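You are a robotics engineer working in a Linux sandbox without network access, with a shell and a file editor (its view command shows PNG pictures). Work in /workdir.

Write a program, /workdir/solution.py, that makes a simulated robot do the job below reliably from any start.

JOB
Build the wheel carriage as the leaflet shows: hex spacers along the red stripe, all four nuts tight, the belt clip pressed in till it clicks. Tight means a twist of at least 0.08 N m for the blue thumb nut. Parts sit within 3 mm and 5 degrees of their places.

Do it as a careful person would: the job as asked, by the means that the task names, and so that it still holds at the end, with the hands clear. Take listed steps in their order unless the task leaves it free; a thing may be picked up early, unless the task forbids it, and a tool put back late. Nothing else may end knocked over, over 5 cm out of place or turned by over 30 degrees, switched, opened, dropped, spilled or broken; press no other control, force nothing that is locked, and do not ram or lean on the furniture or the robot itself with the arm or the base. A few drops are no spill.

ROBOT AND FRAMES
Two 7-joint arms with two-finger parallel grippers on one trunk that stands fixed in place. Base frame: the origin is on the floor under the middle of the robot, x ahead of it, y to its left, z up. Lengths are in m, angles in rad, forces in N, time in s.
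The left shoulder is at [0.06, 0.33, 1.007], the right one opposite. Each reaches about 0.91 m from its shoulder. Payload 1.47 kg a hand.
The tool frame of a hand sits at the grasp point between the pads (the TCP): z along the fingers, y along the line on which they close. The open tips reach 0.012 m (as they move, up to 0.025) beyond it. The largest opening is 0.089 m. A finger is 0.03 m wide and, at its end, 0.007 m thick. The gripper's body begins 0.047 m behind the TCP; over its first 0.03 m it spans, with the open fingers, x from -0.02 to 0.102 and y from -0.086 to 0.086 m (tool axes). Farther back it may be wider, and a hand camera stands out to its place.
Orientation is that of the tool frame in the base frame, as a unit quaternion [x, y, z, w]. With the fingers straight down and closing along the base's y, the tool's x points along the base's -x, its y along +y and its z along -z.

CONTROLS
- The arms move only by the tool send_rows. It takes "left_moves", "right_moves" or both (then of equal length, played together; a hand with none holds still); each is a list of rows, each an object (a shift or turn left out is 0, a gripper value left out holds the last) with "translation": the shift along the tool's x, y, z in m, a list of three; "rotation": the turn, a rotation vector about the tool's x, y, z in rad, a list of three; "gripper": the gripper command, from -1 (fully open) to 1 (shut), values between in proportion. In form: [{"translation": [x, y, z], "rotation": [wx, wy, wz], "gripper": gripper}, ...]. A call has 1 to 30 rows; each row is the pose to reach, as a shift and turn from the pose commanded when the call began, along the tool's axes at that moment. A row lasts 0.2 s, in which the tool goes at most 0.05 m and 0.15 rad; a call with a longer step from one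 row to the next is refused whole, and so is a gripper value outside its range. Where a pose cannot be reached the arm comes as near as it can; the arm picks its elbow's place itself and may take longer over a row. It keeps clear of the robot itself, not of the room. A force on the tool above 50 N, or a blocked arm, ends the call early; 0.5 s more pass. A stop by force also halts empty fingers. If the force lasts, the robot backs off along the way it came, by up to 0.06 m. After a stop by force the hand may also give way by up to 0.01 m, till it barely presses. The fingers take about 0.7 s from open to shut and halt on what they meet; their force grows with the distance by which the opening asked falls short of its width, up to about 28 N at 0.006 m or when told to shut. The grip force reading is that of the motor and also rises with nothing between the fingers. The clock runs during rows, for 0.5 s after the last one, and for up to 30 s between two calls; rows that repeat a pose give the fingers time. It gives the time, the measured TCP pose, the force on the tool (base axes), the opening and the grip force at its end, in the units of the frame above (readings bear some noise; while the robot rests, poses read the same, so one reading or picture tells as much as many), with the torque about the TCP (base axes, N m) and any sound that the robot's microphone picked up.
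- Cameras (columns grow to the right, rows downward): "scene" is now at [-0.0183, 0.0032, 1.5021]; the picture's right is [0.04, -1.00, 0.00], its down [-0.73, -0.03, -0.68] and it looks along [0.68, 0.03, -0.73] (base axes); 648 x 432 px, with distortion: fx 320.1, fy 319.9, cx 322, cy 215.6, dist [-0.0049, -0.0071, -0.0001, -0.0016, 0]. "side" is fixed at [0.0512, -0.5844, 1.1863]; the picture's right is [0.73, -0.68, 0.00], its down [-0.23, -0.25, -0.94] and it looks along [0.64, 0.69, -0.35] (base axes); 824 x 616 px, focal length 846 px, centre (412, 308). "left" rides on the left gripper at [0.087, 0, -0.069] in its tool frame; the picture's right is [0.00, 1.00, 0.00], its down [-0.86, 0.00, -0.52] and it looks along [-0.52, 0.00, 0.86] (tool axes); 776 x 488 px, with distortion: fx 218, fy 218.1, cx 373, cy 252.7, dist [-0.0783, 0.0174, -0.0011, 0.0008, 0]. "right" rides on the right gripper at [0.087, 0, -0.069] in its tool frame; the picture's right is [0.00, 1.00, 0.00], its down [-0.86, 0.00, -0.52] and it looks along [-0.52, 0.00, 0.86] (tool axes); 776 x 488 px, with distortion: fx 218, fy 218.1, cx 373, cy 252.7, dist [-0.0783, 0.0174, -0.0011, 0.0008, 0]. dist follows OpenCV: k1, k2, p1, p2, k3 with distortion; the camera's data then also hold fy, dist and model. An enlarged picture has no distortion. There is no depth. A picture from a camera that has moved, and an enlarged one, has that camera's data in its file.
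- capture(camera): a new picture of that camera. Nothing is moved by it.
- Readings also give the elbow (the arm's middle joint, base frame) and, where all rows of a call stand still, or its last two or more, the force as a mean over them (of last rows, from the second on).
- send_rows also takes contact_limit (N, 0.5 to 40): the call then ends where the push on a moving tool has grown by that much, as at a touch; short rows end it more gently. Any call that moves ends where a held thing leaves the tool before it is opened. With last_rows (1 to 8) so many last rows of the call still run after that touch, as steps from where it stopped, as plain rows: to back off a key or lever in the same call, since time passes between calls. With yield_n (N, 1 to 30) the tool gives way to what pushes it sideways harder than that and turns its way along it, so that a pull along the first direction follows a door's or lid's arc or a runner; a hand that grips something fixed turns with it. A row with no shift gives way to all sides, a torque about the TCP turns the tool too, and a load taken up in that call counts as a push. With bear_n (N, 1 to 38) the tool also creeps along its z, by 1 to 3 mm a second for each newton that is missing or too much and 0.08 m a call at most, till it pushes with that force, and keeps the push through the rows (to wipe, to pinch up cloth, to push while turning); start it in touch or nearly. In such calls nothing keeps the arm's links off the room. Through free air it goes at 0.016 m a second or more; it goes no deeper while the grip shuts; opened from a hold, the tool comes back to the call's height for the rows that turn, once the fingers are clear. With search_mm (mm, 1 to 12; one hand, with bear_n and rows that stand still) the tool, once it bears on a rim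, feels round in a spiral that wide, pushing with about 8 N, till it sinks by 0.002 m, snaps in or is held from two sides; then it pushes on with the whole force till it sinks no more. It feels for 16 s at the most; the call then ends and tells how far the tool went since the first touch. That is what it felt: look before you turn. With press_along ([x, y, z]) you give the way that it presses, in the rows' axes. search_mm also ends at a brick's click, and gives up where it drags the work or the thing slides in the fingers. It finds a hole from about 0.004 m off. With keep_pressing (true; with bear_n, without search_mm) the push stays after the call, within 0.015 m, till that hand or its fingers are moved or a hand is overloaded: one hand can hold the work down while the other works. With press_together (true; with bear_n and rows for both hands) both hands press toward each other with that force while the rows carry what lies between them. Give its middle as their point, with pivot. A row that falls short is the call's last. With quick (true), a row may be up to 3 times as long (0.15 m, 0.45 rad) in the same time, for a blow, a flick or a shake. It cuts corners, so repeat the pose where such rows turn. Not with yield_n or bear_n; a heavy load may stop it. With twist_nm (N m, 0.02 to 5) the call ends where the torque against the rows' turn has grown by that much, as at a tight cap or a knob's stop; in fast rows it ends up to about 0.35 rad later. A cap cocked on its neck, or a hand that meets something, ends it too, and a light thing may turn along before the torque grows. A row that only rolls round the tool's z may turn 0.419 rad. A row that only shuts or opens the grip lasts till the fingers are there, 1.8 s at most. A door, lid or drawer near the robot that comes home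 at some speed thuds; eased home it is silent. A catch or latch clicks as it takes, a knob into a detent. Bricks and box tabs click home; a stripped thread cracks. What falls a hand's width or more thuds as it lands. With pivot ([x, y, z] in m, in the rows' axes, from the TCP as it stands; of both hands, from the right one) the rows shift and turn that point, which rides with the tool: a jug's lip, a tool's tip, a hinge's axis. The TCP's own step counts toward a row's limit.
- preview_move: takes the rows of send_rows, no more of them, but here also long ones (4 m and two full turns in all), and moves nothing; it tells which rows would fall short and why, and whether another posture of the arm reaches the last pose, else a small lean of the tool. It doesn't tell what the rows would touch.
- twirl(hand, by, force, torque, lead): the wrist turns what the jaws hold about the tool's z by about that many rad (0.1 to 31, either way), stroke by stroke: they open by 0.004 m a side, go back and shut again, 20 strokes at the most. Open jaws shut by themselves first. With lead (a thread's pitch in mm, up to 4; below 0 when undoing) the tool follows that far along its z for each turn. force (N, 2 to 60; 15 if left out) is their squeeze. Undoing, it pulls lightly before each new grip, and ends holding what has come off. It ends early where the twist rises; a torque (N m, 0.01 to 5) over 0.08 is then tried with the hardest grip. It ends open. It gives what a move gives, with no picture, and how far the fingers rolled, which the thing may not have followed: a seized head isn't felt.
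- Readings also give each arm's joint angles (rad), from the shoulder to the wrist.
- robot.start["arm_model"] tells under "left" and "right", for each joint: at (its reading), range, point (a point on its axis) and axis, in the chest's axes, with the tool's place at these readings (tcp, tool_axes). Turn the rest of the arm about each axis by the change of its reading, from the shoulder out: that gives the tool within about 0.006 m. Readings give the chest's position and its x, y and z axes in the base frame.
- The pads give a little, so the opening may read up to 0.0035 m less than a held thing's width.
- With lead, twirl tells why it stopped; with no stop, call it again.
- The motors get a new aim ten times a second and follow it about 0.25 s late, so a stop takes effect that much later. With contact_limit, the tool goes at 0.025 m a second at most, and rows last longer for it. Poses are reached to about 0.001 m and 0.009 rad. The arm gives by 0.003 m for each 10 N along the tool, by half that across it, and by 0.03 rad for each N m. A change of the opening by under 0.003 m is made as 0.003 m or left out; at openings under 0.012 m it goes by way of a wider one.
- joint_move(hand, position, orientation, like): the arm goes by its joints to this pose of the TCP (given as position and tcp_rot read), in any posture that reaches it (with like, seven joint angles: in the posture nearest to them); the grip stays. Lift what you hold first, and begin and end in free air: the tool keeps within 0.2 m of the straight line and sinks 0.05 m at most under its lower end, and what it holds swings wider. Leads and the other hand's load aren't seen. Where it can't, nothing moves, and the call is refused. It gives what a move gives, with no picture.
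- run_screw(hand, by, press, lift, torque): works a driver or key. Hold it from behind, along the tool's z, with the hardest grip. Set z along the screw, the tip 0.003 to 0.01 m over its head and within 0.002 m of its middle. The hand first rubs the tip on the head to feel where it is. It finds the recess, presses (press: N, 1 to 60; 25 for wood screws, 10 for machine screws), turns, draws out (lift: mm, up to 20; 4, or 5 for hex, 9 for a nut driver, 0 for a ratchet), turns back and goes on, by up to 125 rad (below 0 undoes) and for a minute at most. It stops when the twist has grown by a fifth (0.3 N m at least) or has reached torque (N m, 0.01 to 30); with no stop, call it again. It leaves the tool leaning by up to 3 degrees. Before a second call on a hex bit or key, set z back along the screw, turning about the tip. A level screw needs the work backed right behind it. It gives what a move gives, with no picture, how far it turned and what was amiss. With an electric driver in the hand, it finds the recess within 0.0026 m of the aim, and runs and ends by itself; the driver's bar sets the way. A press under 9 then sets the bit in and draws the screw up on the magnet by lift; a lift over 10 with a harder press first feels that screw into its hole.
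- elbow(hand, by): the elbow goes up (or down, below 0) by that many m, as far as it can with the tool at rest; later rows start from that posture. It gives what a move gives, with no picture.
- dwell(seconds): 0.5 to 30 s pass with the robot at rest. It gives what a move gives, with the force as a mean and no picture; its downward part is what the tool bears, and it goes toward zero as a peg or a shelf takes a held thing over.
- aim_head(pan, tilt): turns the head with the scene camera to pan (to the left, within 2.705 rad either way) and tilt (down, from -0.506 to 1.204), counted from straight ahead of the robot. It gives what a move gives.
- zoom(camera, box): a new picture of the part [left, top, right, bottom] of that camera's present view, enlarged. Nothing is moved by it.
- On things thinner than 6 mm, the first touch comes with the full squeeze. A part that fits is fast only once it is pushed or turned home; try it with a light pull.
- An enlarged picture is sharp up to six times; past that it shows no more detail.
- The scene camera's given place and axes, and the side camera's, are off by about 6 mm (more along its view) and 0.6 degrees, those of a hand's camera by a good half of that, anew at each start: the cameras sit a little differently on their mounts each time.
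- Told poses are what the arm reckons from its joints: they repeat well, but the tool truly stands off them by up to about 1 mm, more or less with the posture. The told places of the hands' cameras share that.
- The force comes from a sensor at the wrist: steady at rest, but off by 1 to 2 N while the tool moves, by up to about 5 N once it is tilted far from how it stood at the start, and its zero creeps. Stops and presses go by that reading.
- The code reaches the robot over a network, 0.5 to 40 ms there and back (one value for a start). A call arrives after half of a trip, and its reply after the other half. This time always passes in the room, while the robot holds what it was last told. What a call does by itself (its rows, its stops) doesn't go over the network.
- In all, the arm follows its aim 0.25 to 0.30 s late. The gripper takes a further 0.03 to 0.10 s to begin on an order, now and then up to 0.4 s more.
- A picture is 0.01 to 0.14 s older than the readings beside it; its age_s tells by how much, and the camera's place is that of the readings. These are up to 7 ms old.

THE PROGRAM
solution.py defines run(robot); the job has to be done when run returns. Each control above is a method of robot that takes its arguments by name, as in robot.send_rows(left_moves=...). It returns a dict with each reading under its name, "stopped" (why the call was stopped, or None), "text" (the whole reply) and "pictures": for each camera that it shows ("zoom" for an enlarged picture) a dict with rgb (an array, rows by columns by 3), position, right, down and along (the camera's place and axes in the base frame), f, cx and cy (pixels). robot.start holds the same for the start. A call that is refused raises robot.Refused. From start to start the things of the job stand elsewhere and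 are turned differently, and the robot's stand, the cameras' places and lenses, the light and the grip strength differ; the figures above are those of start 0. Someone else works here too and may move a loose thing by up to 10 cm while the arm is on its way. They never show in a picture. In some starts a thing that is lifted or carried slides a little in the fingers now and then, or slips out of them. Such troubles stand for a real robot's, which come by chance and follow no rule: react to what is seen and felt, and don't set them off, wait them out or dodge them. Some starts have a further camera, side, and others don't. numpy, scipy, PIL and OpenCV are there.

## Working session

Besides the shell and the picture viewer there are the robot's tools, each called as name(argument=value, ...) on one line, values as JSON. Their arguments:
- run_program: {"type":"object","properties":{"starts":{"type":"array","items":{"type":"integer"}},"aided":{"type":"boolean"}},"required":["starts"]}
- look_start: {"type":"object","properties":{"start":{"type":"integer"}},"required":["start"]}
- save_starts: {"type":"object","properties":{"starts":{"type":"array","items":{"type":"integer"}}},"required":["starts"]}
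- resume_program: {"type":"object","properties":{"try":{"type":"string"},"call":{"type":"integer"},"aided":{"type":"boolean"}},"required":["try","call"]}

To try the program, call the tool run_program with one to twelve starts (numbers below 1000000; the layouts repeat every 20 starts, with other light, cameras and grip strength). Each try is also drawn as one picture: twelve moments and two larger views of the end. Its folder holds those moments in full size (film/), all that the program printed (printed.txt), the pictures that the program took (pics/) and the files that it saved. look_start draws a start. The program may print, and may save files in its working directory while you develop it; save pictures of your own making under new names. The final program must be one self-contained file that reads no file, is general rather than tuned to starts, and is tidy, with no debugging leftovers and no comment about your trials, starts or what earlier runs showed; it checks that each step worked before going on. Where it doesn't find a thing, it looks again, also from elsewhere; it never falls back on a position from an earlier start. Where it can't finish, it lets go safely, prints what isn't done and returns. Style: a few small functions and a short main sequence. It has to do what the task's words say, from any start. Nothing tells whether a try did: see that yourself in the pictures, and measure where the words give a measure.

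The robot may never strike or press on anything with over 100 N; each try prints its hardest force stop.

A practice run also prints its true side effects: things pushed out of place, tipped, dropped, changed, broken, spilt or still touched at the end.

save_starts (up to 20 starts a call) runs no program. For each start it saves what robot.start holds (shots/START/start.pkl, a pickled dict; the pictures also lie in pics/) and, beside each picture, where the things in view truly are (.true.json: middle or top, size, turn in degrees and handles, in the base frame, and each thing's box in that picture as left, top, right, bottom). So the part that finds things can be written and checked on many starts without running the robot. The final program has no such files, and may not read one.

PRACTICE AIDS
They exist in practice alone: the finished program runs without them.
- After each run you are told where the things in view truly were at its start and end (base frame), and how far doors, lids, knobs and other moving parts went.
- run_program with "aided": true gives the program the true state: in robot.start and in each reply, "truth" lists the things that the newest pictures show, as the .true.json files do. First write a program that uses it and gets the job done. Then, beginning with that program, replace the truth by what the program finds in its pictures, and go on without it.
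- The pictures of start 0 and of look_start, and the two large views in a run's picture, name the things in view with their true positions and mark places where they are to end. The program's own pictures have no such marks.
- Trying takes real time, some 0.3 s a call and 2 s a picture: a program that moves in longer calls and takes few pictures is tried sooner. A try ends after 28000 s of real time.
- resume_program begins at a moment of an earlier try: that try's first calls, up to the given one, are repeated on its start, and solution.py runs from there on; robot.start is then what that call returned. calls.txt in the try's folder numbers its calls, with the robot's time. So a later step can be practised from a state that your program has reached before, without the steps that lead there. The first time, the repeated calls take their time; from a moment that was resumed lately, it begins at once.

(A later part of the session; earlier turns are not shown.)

```bash
cd /workdir; cat dev/p1_vision.py
```

```text
"""Builds the wheel carriage of the leaflet with two arms and their hand cameras.

Lengths are in m. A pose is [x, y, z, yaw] of the middle of a part's underside; at yaw 0 a
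part's long side lies along y and the base's red stripe points away from the robot.
"""
from contextlib import suppress
from copy import copy

import cv2
import numpy as np
from scipy.optimize import least_squares
from scipy.spatial.transform import Rotation

MM = 0.001
UP = np.array([0.0, 0.0, 1.0])

# The kit.
NAMES = dict(round='round spacer', hex='hex spacer', wheel='wheel')
SYMMETRY = {'hex': np.pi / 3, 'clip': np.pi, 'plate': np.pi, 'plate askew': np.pi}  # in yaw
HEIGHT = dict(round=9 * MM, hex=9 * MM, wheel=11 * MM, nut=12 * MM, plate=4 * MM, clip=18.5 * MM, base=8 * MM)
WIDTH = dict(round=12 * MM, hex=12 * MM, wheel=24 * MM, nut=16 * MM, plate=19 * MM, clip=24 * MM, base=69 * MM)
FACE = dict(round=('grey', 4.6), hex=('yellow', 4.4), wheel=('red', 5.8), nut=('blue', 5.6),
            plate=('grey', 20), clip=('yellow', 5.5))  # colour on a ring of that radius (mm)
UPRIGHT = dict(round=0.6, hex=0.7, wheel=0.7, nut=0.58, plate=0.65, clip=0.75)  # share of edges met from close by
BASE_SEEN = {'posts': 0.4, 'near posts': 0.58, 'plate': 0.35}  # the same for the marks that tell the base's pose
POSTS = np.array([[20, 32, 0], [20, -32, 0], [-20, 32, 0], [-20, -32, 0]]) * MM  # stripe side first
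BASE_HALF = np.array([34, 48]) * MM
STRIPE = np.array([32, 0, 8]) * MM  # its middle
POST_TOP = 52.5 * MM
SOCKET = 6 * MM
PLATE_STAND = 8.5 * MM
MAT = 3 * MM
CENTRE = np.zeros(3)
SPACERS = ('hex', 'hex', 'round', 'round')
STACK = ((8 * MM, SPACERS), (17 * MM, ('wheel',) * 4), (28 * MM, SPACERS))  # height and parts of each layer
SEAT = dict(plate=37 * MM, nut=45.5 * MM, clip=42.5 * MM)  # where they rest before they are turned or pressed


# ---------------------------------------------------------------- shapes

def spin(yaw):
    return Rotation.from_euler('z', yaw).as_matrix()


def wrap(angle, period=2 * np.pi):
    return (angle + period / 2) % period - period / 2


def place(points, pose):
    return points @ spin(pose[3]).T + pose[:3]


def line(a, b, count):
    """Edge samples from a to b (given in mm), each a short segment along the edge."""
    a, b = np.array(a) * MM, np.array(b) * MM
    middles = a + (np.arange(count)[:, None] + 0.5) / count * (b - a)
    half = (b - a) / np.linalg.norm(b - a) * 0.1 * MM
    return np.stack([middles - half, middles + half], 1)


def ring(radius, z, count):
    angles = np.arange(count)[:, None] * 2 * np.pi / count + [-0.02, 0.02]
    return np.stack([radius * np.cos(angles), radius * np.sin(angles), z + 0 * angles], -1) * MM


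def disc(radius, count=36):
    angles = np.arange(count) * 2 * np.pi / count
    return radius * np.c_[np.cos(angles), np.sin(angles)]


def box(half_x, half_y):
    return np.array([[1, 1], [-1, 1], [-1, -1], [1, -1]]) * [half_x, half_y]


def polygon(corners, z, pitch):
    return np.vstack([line([*a, z], [*b, z], round(np.linalg.norm(b - a) / pitch))
                      for a, b in zip(corners, np.roll(corners, -1, 0))])


def prism(section, *heights):
    return np.vstack([np.c_[section, np.full(len(section), z)] for z in heights])


def solid(kind, tip=0, roll=0):
    """The convex pieces (the main one first) of a part that is rolled about its axis and tipped toward -x."""
    pieces = dict(round=[prism(disc(6), 0, 9)], hex=[prism(disc(6.93, 6), 0, 9)],
                  wheel=[np.vstack([prism(disc(12), 2.5, 8.5), prism(disc(9.7), 0, 11)])],
                  nut=[prism(disc(8), 3.5, 12), prism(disc(5.75), 0, 3.5)],
                  clip=[prism(box(7, 12), 5, 18.5), prism(box(4, 7), 0, 5)])[kind]
    pieces = [Rotation.from_euler('zy', [roll, -tip], degrees=True).apply(piece * MM) for piece in pieces]
    return [piece - [*pieces[0].mean(0)[:2], np.vstack(pieces)[:, 2].min()] for piece in pieces]


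# The ways in which the small parts can come to rest; the bare name stands for upright.
RESTS = {kind: solid(kind) for kind in ('round', 'hex', 'wheel', 'clip')}
FALLEN = {'round on its side': solid('round', 90), 'hex on its side': solid('hex', 90, 30),
          'wheel on its side': solid('wheel', 90), 'nut on its side': solid('nut', 90),
          'nut upside down': solid('nut', 180), 'clip on its side': solid('clip', 90),
          'clip on its end': solid('clip', 90, 90), 'clip upside down': solid('clip', 180)}
RESTS.update(FALLEN)
HEIGHT.update({rest: np.vstack(pieces)[:, 2].max() for rest, pieces in FALLEN.items()})
WIDTH.update({rest: np.ptp(np.vstack(pieces)[:, :2], axis=0).max() for rest, pieces in FALLEN.items()})
HEIGHT['plate askew'], WIDTH['plate askew'] = HEIGHT['plate'], WIDTH['plate']


def thread(post, eye):
    """The bright threaded end of a post as seen from eye."""
    bearing = np.arctan2(*(eye - post)[1::-1])
    x, y, top = -2.5 * np.sin(bearing), 2.5 * np.cos(bearing), POST_TOP / MM
    sides = [line([s * x, s * y, top - 12], [s * x, s * y, top - 2.5], 10) for s in (1, -1)]
    return np.vstack(sides + [ring(1.5, top, 20)]) + post


def outline(kind, eye):
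    """The edges by which a thing is known, in its own frame."""
    top = HEIGHT.get(kind, 0) / MM
    if kind == 'round':
        edges = [ring(6.0, top, 48), ring(3.15, top, 24)]
    elif kind == 'hex':
        edges = [polygon(disc(6.93, 6), top, 0.87), ring(2.7, top, 30)]
    elif kind == 'wheel':
        edges = [ring(8.0, top, 40), ring(6.95, top, 30), ring(4.55, top, 30)]
    elif kind == 'nut':
        edges = [ring(8.0, top, 54), ring(3.25, top, 20)]
    elif kind == 'plate':
        edges = [polygon(box(29, 44), top, 3)] + [ring(3.0, top, 12) + post for post in POSTS]
    elif kind == 'clip':
        edges = [polygon(box(6.9, 12), top, 1.3)]
    else:
        edges = [thread(post, eye) for post in (POSTS[2:] if kind == 'near posts' else POSTS)]
    return np.vstack(edges)


# ---------------------------------------------------------------- seeing

def slopes(rgb):
    """Colour gradients along the columns and the rows, evened out over light and shade."""
    tone = cv2.GaussianBlur(np.sqrt(rgb.astype(np.float32) + 8), (0, 0), 0.9)
    return cv2.Sobel(tone, -1, 1, 0) / 8, cv2.Sobel(tone, -1, 0, 1) / 8


def sample(image, pixels):
    pixels = pixels.astype(np.float32)
    return cv2.remap(image, pixels[..., 0], pixels[..., 1], cv2.INTER_CUBIC)


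def camera_axes(picture):
    return np.column_stack([picture[k] for k in ('right', 'down', 'along')])


class View:
    """A picture with its camera; mount is the turn and shift of the camera off its told place."""

    def __init__(self, picture, mount=np.zeros(6)):
        told = Rotation.from_matrix(camera_axes(picture))
        self.picture, self.rgb = picture, picture['rgb']
        self.axes = (told * Rotation.from_rotvec(mount[:3])).as_matrix()
        self.eye = picture['position'] + told.apply(mount[3:])
        self.f, self.centre = picture['f'], np.array([picture['cx'], picture['cy']])

    def project(self, points):
        local = (points - self.eye) @ self.axes
        flat = local[..., :2] / np.maximum(local[..., 2:], 1e-3)
        if 'dist' in self.picture:
            r2 = (flat ** 2).sum(-1, keepdims=True).clip(0, 3)
            flat = flat * (1 + self.picture['dist'][0] * r2 + self.picture['dist'][1] * r2 ** 2)
        return self.f * flat + self.centre

    def on_level(self, pixels, z):
        rays = np.concatenate([(pixels - self.centre) / self.f, np.ones_like(pixels[..., :1])], -1) @ self.axes.T
        return self.eye + rays * (z - self.eye[2]) / rays[..., 2:]

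    def plan(self, corner, shape, cell):
        """The level plane through corner as seen from above; rows run along x, columns along y."""
        x, y = np.mgrid[:shape[0], :shape[1]] * cell
        return sample(self.rgb, self.project(corner + np.stack([x, y, 0 * x], -1)))

    def without(self, bodies, mat):
        """A copy in which these convex bodies, and the mat if asked, are painted over with the colours around."""
        view, mask = copy(self), cv2.dilate(np.uint8(is_green(cv2.medianBlur(self.rgb, 5)) * mat), np.ones((9, 9)))
        for body in bodies:
            cv2.fillConvexPoly(mask, cv2.convexHull(np.int32(self.project(body))), 1)
        view.rgb = cv2.inpaint(self.rgb, mask, 3, cv2.INPAINT_TELEA)
        return view

    def edges(self, kind, pose):
        return outline(kind, spin(-pose[3]) @ (self.eye - pose[:3]))


def peaks(scores, cell, count, apart=8 * MM):
    """Yields the score, layer and offset from the middle of the highest separate peaks in a stack of maps."""
    top, layer = np.max(scores, 0), np.argmax(scores, 0)
    for _ in range(count):
        row, column = np.unravel_index(top.argmax(), top.shape)
        yield top[row, column], layer[row, column], ([row, column] - np.array(top.shape) // 2) * cell
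        cv2.circle(top, (int(column), int(row)), int(apart / cell), -1.0, -1)


def search(view, kind, guess, span, turns=(0.0,), count=1, apart=8 * MM):
    """The poses within span (in x and y) of guess at which the outline matches best."""
    top = guess[2] + HEIGHT.get(kind, POST_TOP)
    cell = np.linalg.norm(view.eye - [*guess[:2], top]) / view.f
    traces = [view.on_level(view.project(place(view.edges(kind, pose), pose)), top)[..., :2] - guess[:2]
              for pose in guess + np.outer(turns, [0, 0, 0, 1])]
    rim, reach = int(abs(np.vstack(traces)).max() / cell) + 2, np.ceil(np.ones(2) * span / cell).astype(int)
    gy, gx = slopes(view.plan(np.r_[guess[:2] - (reach + rim) * cell, top], 2 * (reach + rim) + 1, cell))
    xx, yy, xy = (gx * gx).sum(2), (gy * gy).sum(2), (gx * gy).sum(2)
    field = np.dstack([yy - xx, -2 * xy]) / (xx + yy + 0.2 ** 2)[..., None]
    scores = []
    for trace in traces:
        angle = 2 * np.arctan2(*(trace[:, 1] - trace[:, 0]).T[::-1])
        template = np.zeros((2 * rim + 1, 2 * rim + 1, 2), np.float32)
        rows, columns = np.round(trace.mean(1) / cell).astype(int).T + rim
        np.add.at(template, (rows, columns), np.c_[np.cos(angle), np.sin(angle)] / len(trace))
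        scores.append(cv2.matchTemplate(field, template, cv2.TM_CCORR))
    return [guess + np.r_[offset, 0, turns[turn]] for _, turn, offset in peaks(scores, cell, count, apart)]


def fit(view, kind, pose, free):
    """Refines the free entries of pose on the picture's edges; also gives the share of edges met."""
    start, pose, (gu, gv), edges = pose, pose.copy(), slopes(view.rgb), view.edges(kind, pose)

    def misses(values):
        pose[free], bloom = values[:-1], values[-1]
        return ((view.project(place(edges.mean(1), pose)) - targets) * normals).sum(1) - bloom * brighter

    for reach in (4.0, 2.5, 2.0):
        ends = view.project(place(edges, pose))
        normals = (ends[:, 1] - ends[:, 0])[:, ::-1] * [1, -1]
        normals /= np.linalg.norm(normals, axis=1, keepdims=True)
        steps = np.arange(-reach, reach + 0.01, 0.125)
        probes = ends.mean(1)[:, None] + steps[:, None] * normals[:, None]
        u, v, (nu, nv) = sample(gu, probes), sample(gv, probes), normals.T[..., None, None]
        across, along = u * nu + v * nv, u * nv - v * nu
        peak = np.arange(len(edges)), np.linalg.norm(across, axis=2).argmax(1)
        strength = np.linalg.norm(across[peak], axis=1)
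        good = (strength > np.maximum(0.12, 2 * np.linalg.norm(along[peak], axis=1))) & (abs(steps[peak[1]]) < reach)
        targets, brighter = probes[peak], np.tanh(2 * across[peak].mean(1))
        if good.sum() < 12:
            return pose, 0.0
        result = least_squares(lambda values: np.r_[misses(values)[good], 0.5 * values[-1]], np.r_[pose[free], 0],
                               loss='cauchy', f_scale=0.4, x_scale=np.r_[np.array([MM, MM, MM, 0.02])[free], 5])
        met = good & (abs(misses(result.x)) < 1.0)
    return (pose, met.mean()) if np.linalg.norm(pose[:3] - start[:3]) < 15 * MM else (start, 0.0)


def best(fits):
    return max(fits, key=lambda found: found[1])


def fit_plate(view, pose, free):
    """Like fit, begun from several sides: the lower edge of the plate's rim can pass for the upper."""
    ahead = np.cross(UP, view.axes[:, 0])
    starts = [pose + np.r_[ahead * shift * MM, yaw] for shift in (0, -1.5, 1.5) for yaw in (0, -0.025, 0.025)]
    return best(fit(view, 'plate', start, free) for start in starts)


def colour_names(rgb):
    r, g, b = np.moveaxis(rgb + 1.0, -1, 0)
    return np.select([(b > 1.35 * r) & (b > 1.1 * g), g > 1.15 * r, (b < 0.85 * g) & (b < r - 20), r > 1.3 * g],
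                     ['blue', 'green', 'yellow', 'red'], 'grey')


def colour(view, points):
    """The name of the colour that the picture mostly has at these points."""
    return colour_names(np.median(sample(view.rgb, view.project(points)).reshape(-1, 3), 0)).item()


def turns_of(kind):
    """The yaws at which an outline looks different."""
    limit, step = dict(hex=(30, 10), clip=(90, 10), plate=(90, 4)).get(kind, (0, 1))
    return np.radians(np.arange(-limit, limit + 1, step))


def confirm(view, kind, guesses, least):
    """The best pose refined from these, if edges and colour there are those of such a part; else None."""
    if kind == 'plate':
        pose, share = fit_plate(view, guesses[0], [0, 1, 2, 3])
    else:
        pose, share = best(fit(view, kind, guess, [0, 1, 3] if kind in SYMMETRY else [0, 1]) for guess in guesses)
    name, radius = FACE[kind]
    seen = colour(view, place(ring(radius, HEIGHT[kind] / MM, 24), pose))
    if (share >= least and seen == name) or (share > 0.85 and seen != FACE['wheel'][0]):
        return pose


def locate(view, kind, guess, span, least=0.5):
    """The pose of the part of that kind within span of guess, or None."""
    return confirm(view, kind, search(view, kind, guess, span, turns_of(kind), 3, 2 * MM), least)


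def upright_parts(view, kind, middle, span, count):
    """The poses of the upright parts of that kind within span of middle."""
    poses = []
    for guess in search(view, kind, middle, span, turns_of(kind), count):
        pose = confirm(view, kind, [guess], 0.4)
        if pose is not None and all(np.linalg.norm(pose[:2] - other[:2]) > 0.9 * WIDTH[kind] for other in poses):
            poses.append(pose)
    return poses


def stands_out(rgb, kind):
    """Where a picture may show such a part: it differs from its surroundings other than by being in shade."""
    near, around = cv2.medianBlur(rgb, 3), cv2.medianBlur(rgb, 101)
    ratio = np.log((near + 10.0) / (around + 10.0))
    possible = colour_names(near) == FACE[kind][0] if kind in ('nut', 'clip', 'hex') else ~is_green(near)
    return possible & ((np.ptp(ratio, axis=2) > 0.2) | (ratio.mean(2) > 0.3) | (ratio.mean(2) < -1.1))


def match(views, kind, guess, span, count=1):
    """The overlaps, rests and poses at which a part's silhouette best covers things within span of guess."""
    cell, rim, level = 0.5 * MM, 64, guess[2] + 7 * MM
    half = int(span / cell) + rim
    options = [(rest, yaw) for rest in RESTS if rest.startswith(kind) for yaw in np.radians(np.arange(0, 360, 7.5))]
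    scores = np.zeros((len(options), 2 * (half - rim) + 1, 2 * (half - rim) + 1), np.float32)
    for view in views:
        things = np.uint8(stands_out(view.plan(np.r_[guess[:2] - half * cell, level], [2 * half + 1] * 2, cell), kind))
        for score, (rest, yaw) in zip(scores, options):
            mask = np.zeros((2 * rim + 1, 2 * rim + 1), np.uint8)
            for piece in RESTS[rest]:
                cast = view.on_level(view.project(place(piece, np.r_[guess[:3], yaw])), level) - guess[:3]
                cv2.fillConvexPoly(mask, cv2.convexHull(np.int32(8 * (cast[:, 1::-1] / cell + rim))), 1, shift=3)
            inside = cv2.matchTemplate(things, mask, cv2.TM_CCORR)
            near = cv2.matchTemplate(things, cv2.dilate(mask, np.ones((13, 13))), cv2.TM_CCORR)
            score += inside / (mask.sum() + near - inside) / len(views)
    return [(score, options[i][0], np.r_[guess[:2] + offset, guess[2], options[i][1]])
            for score, i, offset in peaks(scores, cell, count)]


def find_stripe(view, middle, span):
    """The base's pose by its red stripe, or None."""
    corner = np.r_[middle[:2] - span, middle[2] + STRIPE[2]]
    r, g, b = np.moveaxis(view.plan(corner, (2 * span / MM).astype(int), MM).astype(np.float32), -1, 0)
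    red = (r > 1.6 * g + 10) & (b > 0.75 * g)
    count, labels = cv2.connectedComponents(cv2.dilate(red.astype(np.uint8), np.ones((13, 13))))
    for label in range(1, count):
        centre, size, angle = cv2.minAreaRect(np.argwhere(red & (labels == label)))
        if 70 < max(size) < 105 and min(size) < 9:
            for yaw in np.radians(angle + 90 * (size[0] > size[1]) + np.array([0, -180])):
                pose = np.r_[corner + np.r_[centre, 0] * MM - spin(yaw) @ STRIPE, wrap(yaw)]
                if colour(view, place(ring(12, 8, 24), pose)) == 'grey':
                    return pose


def is_green(rgb):
    r, g, b = np.moveaxis(rgb.astype(np.float32), -1, 0)
    return (g > 1.2 * r + 2) & (g > 1.05 * b + 2)


def find_mat(views):
    """The middle of the mat, at the height where the views agree on it best; None if it isn't seen."""
    cell, found = 5 * MM, [(None, 0.3)]
    for z in np.arange(0.55, 0.95, 0.003):
        corner = np.array([0.2, -0.7, z])
        votes = sum(is_green(view.plan(corner, (190, 280), cell)).astype(np.uint8) for view in views)
        count, labels, stats, _ = cv2.connectedComponentsWithStats(np.minimum(votes, 1))
        shared = np.bincount(labels[votes > 1], minlength=count + 1)
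        mat = shared.argmax()
        if shared[mat] * cell ** 2 > 0.02:
            middle = cv2.minAreaRect(np.argwhere((labels == mat) & (votes > 1)))[0]
            found.append((corner + np.r_[middle, 0] * cell, (votes[labels == mat] - 1.0).mean()))
    return best(found)[0]
```

run_program(starts=[17,18,19,20], aided=true)

```text
start 17: the program ran to its end; ended at 1068 s after 1004 calls; force stops 0; side effects: none; picture: runs/029_start17/film.png
truly, at the start (base frame, m): carriage base plate middle [0.748, -0.008, 0.774], turned -89.0 degrees; round spacer middle [0.631, 0.086, 0.752], turned -89.0 degrees; round spacer middle [0.63, 0.178, 0.752], turned -89.0 degrees; black guide wheel middle [0.639, -0.099, 0.753], turned -89.0 degrees; round spacer middle [0.63, 0.132, 0.752], turned -89.0 degrees; round spacer middle [0.629, 0.224, 0.752], turned -89.0 degrees; black guide wheel middle [0.64, -0.154, 0.753], turned -89.0 degrees; brass hex spacer middle [0.686, 0.087, 0.752], turned -89.0 degrees; brass hex spacer middle [0.685, 0.179, 0.752], turned -89.0 degrees; black guide wheel middle [0.641, -0.209, 0.753], turned -89.0 degrees; brass hex spacer middle [0.685, 0.133, 0.752], turned -89.0 degrees; brass hex spacer middle [0.684, 0.225, 0.752], turned -89.0 degrees; black guide wheel middle [0.641, -0.264, 0.753], turned -89.0 degrees; carriage top plate middle [0.8, 0.168, 0.762], turned -89.0 degrees; blue thumb nut middle [0.704, -0.103, 0.754], turned -89.0 degrees; blue thumb nut middle [0.705, -0.155, 0.754], turned -89.0 degrees
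truly, at the end (base frame, m): carriage base plate middle [0.634, -0.009, 0.774], turned -90.0 degrees; round spacer middle [0.614, 0.023, 0.76], turned -71.0 degrees; round spacer middle [0.63, 0.178, 0.752], turned -89.0 degrees; black guide wheel middle [0.654, 0.023, 0.77], turned -111.0 degrees; round spacer middle [0.614, -0.042, 0.76], turned -75.0 degrees; round spacer middle [0.629, 0.224, 0.752], turned -89.0 degrees; black guide wheel middle [0.643, 0.003, 0.767], turned -41.0 degrees; brass hex spacer middle [0.654, 0.023, 0.76], turned -90.0 degrees; brass hex spacer middle [0.685, 0.179, 0.752], turned -89.0 degrees; black guide wheel middle [0.654, -0.042, 0.77], turned -95.0 degrees; brass hex spacer middle [0.654, -0.041, 0.76], turned -90.0 degrees; brass hex spacer middle [0.684, 0.225, 0.752], turned -89.0 degrees; black guide wheel middle [0.614, 0.023, 0.77], turned -1.0 degrees; carriage top plate middle [0.8, 0.168, 0.762], turned -89.0 degrees; blue thumb nut middle [0.704, -0.103, 0.754], turned -89.0 degrees; blue thumb nut middle [0.705, -0.155, 0.754], turned -89.0 degrees
DROP 2 hex
Setback in fitting a hex spacer: a part slipped out of the fingers.
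DROP 7 wheel
Setback in fitting a wheel: a part slipped out of the fingers.
Setback in fitting a wheel: no wheel is to be seen.
Setback in fitting a wheel: no wheel is to be seen.
Setback in fitting a wheel: no wheel is to be seen.
Setback in fitting a wheel: no wheel is to be seen.
Setback in fitting a wheel: no wheel is to be seen.
Setback in fitting a wheel: no wheel is to be seen.
Setback in fitting a wheel: no wheel is to be seen.
Setback in fitting a wheel: no wheel is to be seen.
Setback in fitting a wheel: no wheel is to be seen.
Setback in fitting a wheel: no wheel is to be seen.
GAVE UP 9 fitting a wheel

start 18: the program ran to its end; ended at 1342 s after 1011 calls; force stops 0; side effects: none; picture: runs/029_start18/film.png
truly, at the start (base frame, m): carriage base plate middle [0.733, -0.005, 0.774], turned -93.0 degrees; round spacer middle [0.623, 0.096, 0.752], turned -93.0 degrees; round spacer middle [0.628, 0.188, 0.752], turned -93.0 degrees; black guide wheel middle [0.619, -0.089, 0.753], turned -93.0 degrees; round spacer middle [0.625, 0.142, 0.752], turned -93.0 degrees; round spacer middle [0.63, 0.234, 0.752], turned -93.0 degrees; black guide wheel middle [0.616, -0.144, 0.753], turned -93.0 degrees; brass hex spacer middle [0.678, 0.093, 0.752], turned -93.0 degrees; brass hex spacer middle [0.683, 0.185, 0.752], turned -93.0 degrees; black guide wheel middle [0.613, -0.199, 0.753], turned -93.0 degrees; brass hex spacer middle [0.68, 0.139, 0.752], turned -93.0 degrees; brass hex spacer middle [0.685, 0.231, 0.752], turned -93.0 degrees; black guide wheel middle [0.611, -0.254, 0.753], turned -93.0 degrees; carriage top plate middle [0.797, 0.167, 0.762], turned -93.0 degrees; blue thumb nut middle [0.684, -0.097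, 0.754], turned -93.0 degrees; blue thumb nut middle [0.681, -0.149, 0.754], turned -93.0 degrees
truly, at the end (base frame, m): carriage base plate middle [0.618, -0.004, 0.774], turned -95.0 degrees; round spacer middle [0.601, 0.029, 0.76], turned -79.0 degrees; round spacer middle [0.621, -0.025, 0.76], turned 112.0 degrees; black guide wheel middle [0.64, 0.026, 0.77], turned -118.0 degrees; round spacer middle [0.595, -0.035, 0.76], turned -45.0 degrees; round spacer middle [0.601, 0.029, 0.78], turned -93.0 degrees; black guide wheel middle [0.635, -0.038, 0.77], turned -110.0 degrees; brass hex spacer middle [0.64, 0.025, 0.76], turned -95.0 degrees; brass hex spacer middle [0.64, 0.026, 0.78], turned -95.0 degrees; black guide wheel middle [0.601, 0.029, 0.77], turned -114.0 degrees; brass hex spacer middle [0.635, -0.038, 0.76], turned -94.0 degrees; brass hex spacer middle [0.635, -0.038, 0.78], turned -95.0 degrees; black guide wheel middle [0.595, -0.035, 0.77], turned -29.0 degrees; carriage top plate middle [0.797, 0.167, 0.762], turned -93.0 degrees; blue thumb nut middle [0.684, -0.097, 0.754], turned -93.0 degrees; blue thumb nut middle [0.681, -0.149, 0.754], turned -93.0 degrees
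Setback in fitting a hex spacer: a part slipped out of the fingers.
DROP 5 round
Setback in fitting a round spacer: a part slipped out of the fingers.
DROP 9 wheel
Setback in fitting a wheel: a part slipped out of the fingers.
DROP 12 round
Setback in fitting a round spacer: a part slipped out of the fingers.
Setback in fitting a round spacer: the fingers met something beside the round.
Setback in fitting a round spacer: the fingers met something beside the round.
Setback in fitting a round spacer: the fingers met something beside the round.
Setback in fitting a round spacer: the fingers met something beside the round.
Setback in fitting a round spacer: no round is to be seen.
Setback in fitting a round spacer: the fingers met something beside the round.
Setback in fitting a round spacer: the fingers met something beside the round.
Setback in fitting a round spacer: the fingers met something beside the round.
Setback in fitting a round spacer: the fingers met something beside the round.
Setback in fitting a round spacer: no round is to be seen.
Setback in fitting a round spacer: no round is to be seen.
Setback in fitting a round spacer: no round is to be seen.
Setback in fitting a round spacer: no round is to be seen.
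Setback in fitting a round spacer: no round is to be seen.
GAVE UP 13 fitting a round spacer

start 19: the program ran to its end; ended at 1532 s after 787 calls; force stops 0; side effects: none; picture: runs/029_start19/film.png
truly, at the start (base frame, m): carriage base plate middle [0.739, 0.007, 0.774], turned -91.0 degrees; round spacer middle [0.626, 0.104, 0.752], turned -91.0 degrees; round spacer middle [0.628, 0.196, 0.752], turned -91.0 degrees; black guide wheel middle [0.627, -0.081, 0.753], turned -91.0 degrees; round spacer middle [0.627, 0.15, 0.752], turned -91.0 degrees; round spacer middle [0.628, 0.242, 0.752], turned -91.0 degrees; black guide wheel middle [0.626, -0.136, 0.753], turned -91.0 degrees; brass hex spacer middle [0.681, 0.103, 0.752], turned -91.0 degrees; brass hex spacer middle [0.682, 0.195, 0.752], turned -91.0 degrees; black guide wheel middle [0.625, -0.191, 0.753], turned -91.0 degrees; brass hex spacer middle [0.682, 0.149, 0.752], turned -91.0 degrees; brass hex spacer middle [0.683, 0.241, 0.752], turned -91.0 degrees; black guide wheel middle [0.624, -0.246, 0.753], turned -91.0 degrees; carriage top plate middle [0.797, 0.181, 0.762], turned -91.0 degrees; blue thumb nut middle [0.692, -0.087, 0.754], turned -91.0 degrees; blue thumb nut middle [0.691, -0.139, 0.754], turned -91.0 degrees
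truly, at the end (base frame, m): carriage base plate middle [0.626, 0.004, 0.774], turned -90.0 degrees; round spacer middle [0.606, 0.036, 0.76], turned -64.0 degrees; round spacer middle [0.606, 0.036, 0.78], turned -79.0 degrees; black guide wheel middle [0.646, 0.036, 0.77], turned -97.0 degrees; round spacer middle [0.606, -0.028, 0.76], turned -79.0 degrees; round spacer middle [0.605, -0.028, 0.78], turned -89.0 degrees; black guide wheel middle [0.646, -0.028, 0.77], turned -104.0 degrees; brass hex spacer middle [0.646, 0.036, 0.76], turned -92.0 degrees; brass hex spacer middle [0.646, 0.036, 0.78], turned -89.0 degrees; black guide wheel middle [0.606, 0.036, 0.77], turned -100.0 degrees; brass hex spacer middle [0.646, -0.028, 0.76], turned -91.0 degrees; brass hex spacer middle [0.646, -0.028, 0.78], turned -89.0 degrees; black guide wheel middle [0.606, -0.028, 0.77], turned -4.0 degrees; carriage top plate middle [0.626, 0.004, 0.79], turned -90.0 degrees; blue thumb nut middle [0.646, 0.036, 0.796], turned -109.0 degrees; blue thumb nut middle [0.646, -0.028, 0.796], turned 128.0 degrees
DROP 16 nut
Setback in starting a nut: a part slipped out of the fingers.
DROP 18 nut
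Setback in starting a nut: a part slipped out of the fingers.
Setback in starting a nut: the fingers met something beside the nut.
Setback in starting a nut: the fingers met something beside the nut.
Setback in starting a nut: the fingers met something beside the nut.
SHOVE True [620.59, 34.52, 748.36, -0.03]
SHOVE True [620.69, 4.52, 748.36, -0.11]
DROP 21 clip
Setback in pressing the clip in: a part slipped out of the fingers.
Setback in pressing the clip in: the fingers met something beside the clip upside down.
done

start 20: the program ran to its end; ended at 1277 s after 853 calls; force stops 0; side effects: none; picture: runs/029_start20/film.png
truly, at the start (base frame, m): carriage base plate middle [0.735, -0.013, 0.774], turned -90.0 degrees; round spacer middle [0.62, 0.082, 0.752], turned -90.0 degrees; round spacer middle [0.619, 0.174, 0.752], turned -90.0 degrees; black guide wheel middle [0.625, -0.103, 0.753], turned -90.0 degrees; round spacer middle [0.62, 0.128, 0.752], turned -90.0 degrees; round spacer middle [0.619, 0.22, 0.752], turned -90.0 degrees; black guide wheel middle [0.625, -0.158, 0.753], turned -90.0 degrees; brass hex spacer middle [0.675, 0.082, 0.752], turned -90.0 degrees; brass hex spacer middle [0.674, 0.174, 0.752], turned -90.0 degrees; black guide wheel middle [0.625, -0.213, 0.753], turned -90.0 degrees; brass hex spacer middle [0.675, 0.128, 0.752], turned -90.0 degrees; brass hex spacer middle [0.674, 0.22, 0.752], turned -90.0 degrees; black guide wheel middle [0.625, -0.268, 0.753], turned -90.0 degrees; carriage top plate middle [0.789, 0.162, 0.762], turned -90.0 degrees; blue thumb nut middle [0.69, -0.108, 0.754], turned -90.0 degrees; blue thumb nut middle [0.69, -0.16, 0.754], turned -90.0 degrees
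truly, at the end (base frame, m): carriage base plate middle [0.631, -0.014, 0.774], turned -90.0 degrees; round spacer middle [0.611, 0.019, 0.76], turned -71.0 degrees; round spacer middle [0.611, 0.018, 0.78], turned -76.0 degrees; black guide wheel middle [0.651, 0.018, 0.77], turned 102.0 degrees; round spacer middle [0.611, -0.046, 0.76], turned -73.0 degrees; round spacer middle [0.611, -0.045, 0.78], turned -84.0 degrees; black guide wheel middle [0.651, -0.046, 0.77], turned -101.0 degrees; brass hex spacer middle [0.651, 0.018, 0.76], turned -91.0 degrees; brass hex spacer middle [0.651, -0.046, 0.76], turned -89.0 degrees; black guide wheel middle [0.611, 0.018, 0.77], turned -97.0 degrees; brass hex spacer middle [0.651, -0.046, 0.78], turned -30.0 degrees; brass hex spacer middle [0.651, 0.018, 0.78], turned -91.0 degrees; black guide wheel middle [0.611, -0.046, 0.77], turned 2.0 degrees; carriage top plate middle [0.637, -0.005, 0.805], turned -90.0 degrees; blue thumb nut middle [0.69, -0.108, 0.754], turned -90.0 degrees; blue thumb nut middle [0.69, -0.16, 0.754], turned -90.0 degrees
DROP 3 hex
Setback in fitting a hex spacer: a part slipped out of the fingers.
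DROP 6 wheel
Setback in fitting a wheel: a part slipped out of the fingers.
Setback in fitting a hex spacer: a part slipped out of the fingers.
Setback in fitting a hex spacer: a part slipped out of the fingers.
Setback in fitting a hex spacer: a part slipped out of the fingers.
SHOVE True [631.59, 17.62, 748.27, 0.1]
SHOVE True [632.42, -13.13, 748.27, 0.4]
DROP 14 plate
Setback in fitting the top plate: a part slipped out of the fingers.
Setback in fitting the top plate: the base is not to be seen.
Setback in fitting the top plate: the base is not to be seen.
Setback in fitting the top plate: the base is not to be seen.
Setback in fitting the top plate: the base is not to be seen.
Setback in fitting the top plate: the base is not to be seen.
Setback in fitting the top plate: the base is not to be seen.
Setback in fitting the top plate: the base is not to be seen.
Setback in fitting the top plate: the base is not to be seen.
Setback in fitting the top plate: the base is not to be seen.
GAVE UP 14 fitting the top plate
```

```bash
cd /workdir; ls runs/029_start17; for s in 17 18 20; do echo "--- $s"; grep -n "SETBACK\|TRUTH\|^==" runs/029_start$s/log.txt | cut -c1-260 | tail -32; done
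```

```text
calls.txt
film
film.png
log.txt
pics
printed.txt
solution.py
--- 17
1:== 0 get_ready 
43:== 1 bring_base 
60:== 2 put_on ('hex',)
87:TRUTH [('e base plate', [636.0, -9.0, 774.0], -90.0, 0), ('s hex spacer', [640.0, -4.0, 760.0], -85.0, 0), ('s hex spacer', [685.0, 179.0, 752.0], -89.0, 0), ('s hex spacer', [685.0, 133.0, 752.0], -89.0, 0), ('s hex spacer', [684.0, 225.0, 752.0], -89.0, 0
89:  NOTE SETBACK fitting a hex spacer a part slipped out of the fingers
176:== 3 put_on ('hex',)
220:== 4 put_on ('round',)
264:== 5 put_on ('round',)
308:== 6 put_on ('wheel',)
353:== 7 put_on ('wheel',)
380:TRUTH [('e base plate', [635.0, -9.0, 774.0], -90.0, 0), (' guide wheel', [655.0, 23.0, 770.0], -110.0, 0), (' guide wheel', [644.0, 3.0, 767.0], -41.0, 90), (' guide wheel', [641.0, -209.0, 753.0], -89.0, 0), (' guide wheel', [641.0, -264.0, 753.0], -89.0
382:  NOTE SETBACK fitting a wheel a part slipped out of the fingers
520:== 8 put_on ('wheel',)
565:== 9 put_on ('wheel',)
1304:  NOTE SETBACK fitting a wheel no wheel is to be seen
2113:  NOTE SETBACK fitting a wheel no wheel is to be seen
2928:  NOTE SETBACK fitting a wheel no wheel is to be seen
3743:  NOTE SETBACK fitting a wheel no wheel is to be seen
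4531:  NOTE SETBACK fitting a wheel no wheel is to be seen
5358:  NOTE SETBACK fitting a wheel no wheel is to be seen
6188:  NOTE SETBACK fitting a wheel no wheel is to be seen
7006:  NOTE SETBACK fitting a wheel no wheel is to be seen
7846:  NOTE SETBACK fitting a wheel no wheel is to be seen
8661:  NOTE SETBACK fitting a wheel no wheel is to be seen
--- 18
110:== 3 put_on ('hex',)
142:  NOTE SETBACK fitting a hex spacer a part slipped out of the fingers
212:== 4 put_on ('round',)
256:== 5 put_on ('round',)
283:TRUTH [('e base plate', [623.0, 0.0, 774.0], -90.0, 0), ('round spacer', [604.0, 32.0, 760.0], -74.0, 0), ('round spacer', [628.0, 188.0, 752.0], -93.0, 0), ('round spacer', [619.0, 1.0, 760.0], -51.0, 0), ('round spacer', [630.0, 234.0, 752.0], -93.0, 0)]
285:  NOTE SETBACK fitting a round spacer a part slipped out of the fingers
433:== 6 put_on ('wheel',)
478:== 7 put_on ('wheel',)
522:== 8 put_on ('wheel',)
566:== 9 put_on ('wheel',)
593:TRUTH [('e base plate', [622.0, 0.0, 774.0], -89.0, 0), (' guide wheel', [642.0, 32.0, 770.0], -112.0, 0), (' guide wheel', [643.0, -32.0, 770.0], -105.0, 0), (' guide wheel', [602.0, 32.0, 770.0], -108.0, 0), (' guide wheel', [612.0, -16.0, 761.0], -8.0, 
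595:  NOTE SETBACK fitting a wheel a part slipped out of the fingers
742:== 10 put_on ('hex',)
791:== 11 put_on ('hex',)
840:== 12 put_on ('round',)
867:TRUTH [('e base plate', [622.0, -1.0, 774.0], -90.0, 0), ('round spacer', [602.0, 31.0, 760.0], -74.0, 0), ('round spacer', [626.0, -21.0, 760.0], 117.0, 180), ('round spacer', [602.0, -33.0, 760.0], -41.0, 0), ('round spacer', [630.0, 234.0, 752.0], -93.0
869:  NOTE SETBACK fitting a round spacer a part slipped out of the fingers
974:  NOTE SETBACK fitting a round spacer the fingers met something beside the round
1080:  NOTE SETBACK fitting a round spacer the fingers met something beside the round
1186:  NOTE SETBACK fitting a round spacer the fingers met something beside the round
1293:  NOTE SETBACK fitting a round spacer the fingers met something beside the round
1433:== 13 put_on ('round',)
2479:  NOTE SETBACK fitting a round spacer no round is to be seen
2584:  NOTE SETBACK fitting a round spacer the fingers met something beside the round
2690:  NOTE SETBACK fitting a round spacer the fingers met something beside the round
2796:  NOTE SETBACK fitting a round spacer the fingers met something beside the round
2903:  NOTE SETBACK fitting a round spacer the fingers met something beside the round
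4055:  NOTE SETBACK fitting a round spacer no round is to be seen
5164:  NOTE SETBACK fitting a round spacer no round is to be seen
6324:  NOTE SETBACK fitting a round spacer no round is to be seen
7438:  NOTE SETBACK fitting a round spacer no round is to be seen
8616:  NOTE SETBACK fitting a round spacer no round is to be seen
--- 20
106:== 3 put_on ('hex',)
133:TRUTH [('e base plate', [632.0, -12.0, 774.0], -89.0, 0), ('s hex spacer', [652.0, 20.0, 760.0], -90.0, 0), ('s hex spacer', [674.0, 174.0, 752.0], -90.0, 0), ('s hex spacer', [702.0, 29.0, 754.0], -2.0, 90), ('s hex spacer', [674.0, 220.0, 752.0], -90.0, 
135:  NOTE SETBACK fitting a hex spacer a part slipped out of the fingers
275:== 4 put_on ('round',)
319:== 5 put_on ('round',)
367:== 6 put_on ('wheel',)
395:TRUTH [('e base plate', [631.0, -12.0, 774.0], -89.0, 0), (' guide wheel', [648.0, -10.0, 761.0], -136.0, 0), (' guide wheel', [625.0, -158.0, 753.0], -90.0, 0), (' guide wheel', [625.0, -213.0, 753.0], -90.0, 0), (' guide wheel', [625.0, -268.0, 753.0], -
397:  NOTE SETBACK fitting a wheel a part slipped out of the fingers
552:== 7 put_on ('wheel',)
596:== 8 put_on ('wheel',)
640:== 9 put_on ('wheel',)
684:== 10 put_on ('hex',)
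733:== 11 put_on ('hex',)
1484:  NOTE SETBACK fitting a hex spacer a part slipped out of the fingers
2330:  NOTE SETBACK fitting a hex spacer a part slipped out of the fingers
3159:  NOTE SETBACK fitting a hex spacer a part slipped out of the fingers
3298:== 12 put_on ('round',)
3342:== 40 check_base 
3366:== 40 check_base 
3390:== 13 put_on ('round',)
3435:== 14 put_on ('plate',)
3487:TRUTH [('e base plate', [631.0, -14.0, 774.0], -90.0, 0), ('ge top plate', [637.0, -5.0, 805.0], -90.0, 0)]
3489:  NOTE SETBACK fitting the top plate a part slipped out of the fingers
3505:  NOTE SETBACK fitting the top plate the base is not to be seen
3522:  NOTE SETBACK fitting the top plate the base is not to be seen
3539:  NOTE SETBACK fitting the top plate the base is not to be seen
3556:  NOTE SETBACK fitting the top plate the base is not to be seen
3573:  NOTE SETBACK fitting the top plate the base is not to be seen
3590:  NOTE SETBACK fitting the top plate the base is not to be seen
3607:  NOTE SETBACK fitting the top plate the base is not to be seen
3624:  NOTE SETBACK fitting the top plate the base is not to be seen
3641:  NOTE SETBACK fitting the top plate the base is not to be seen
```

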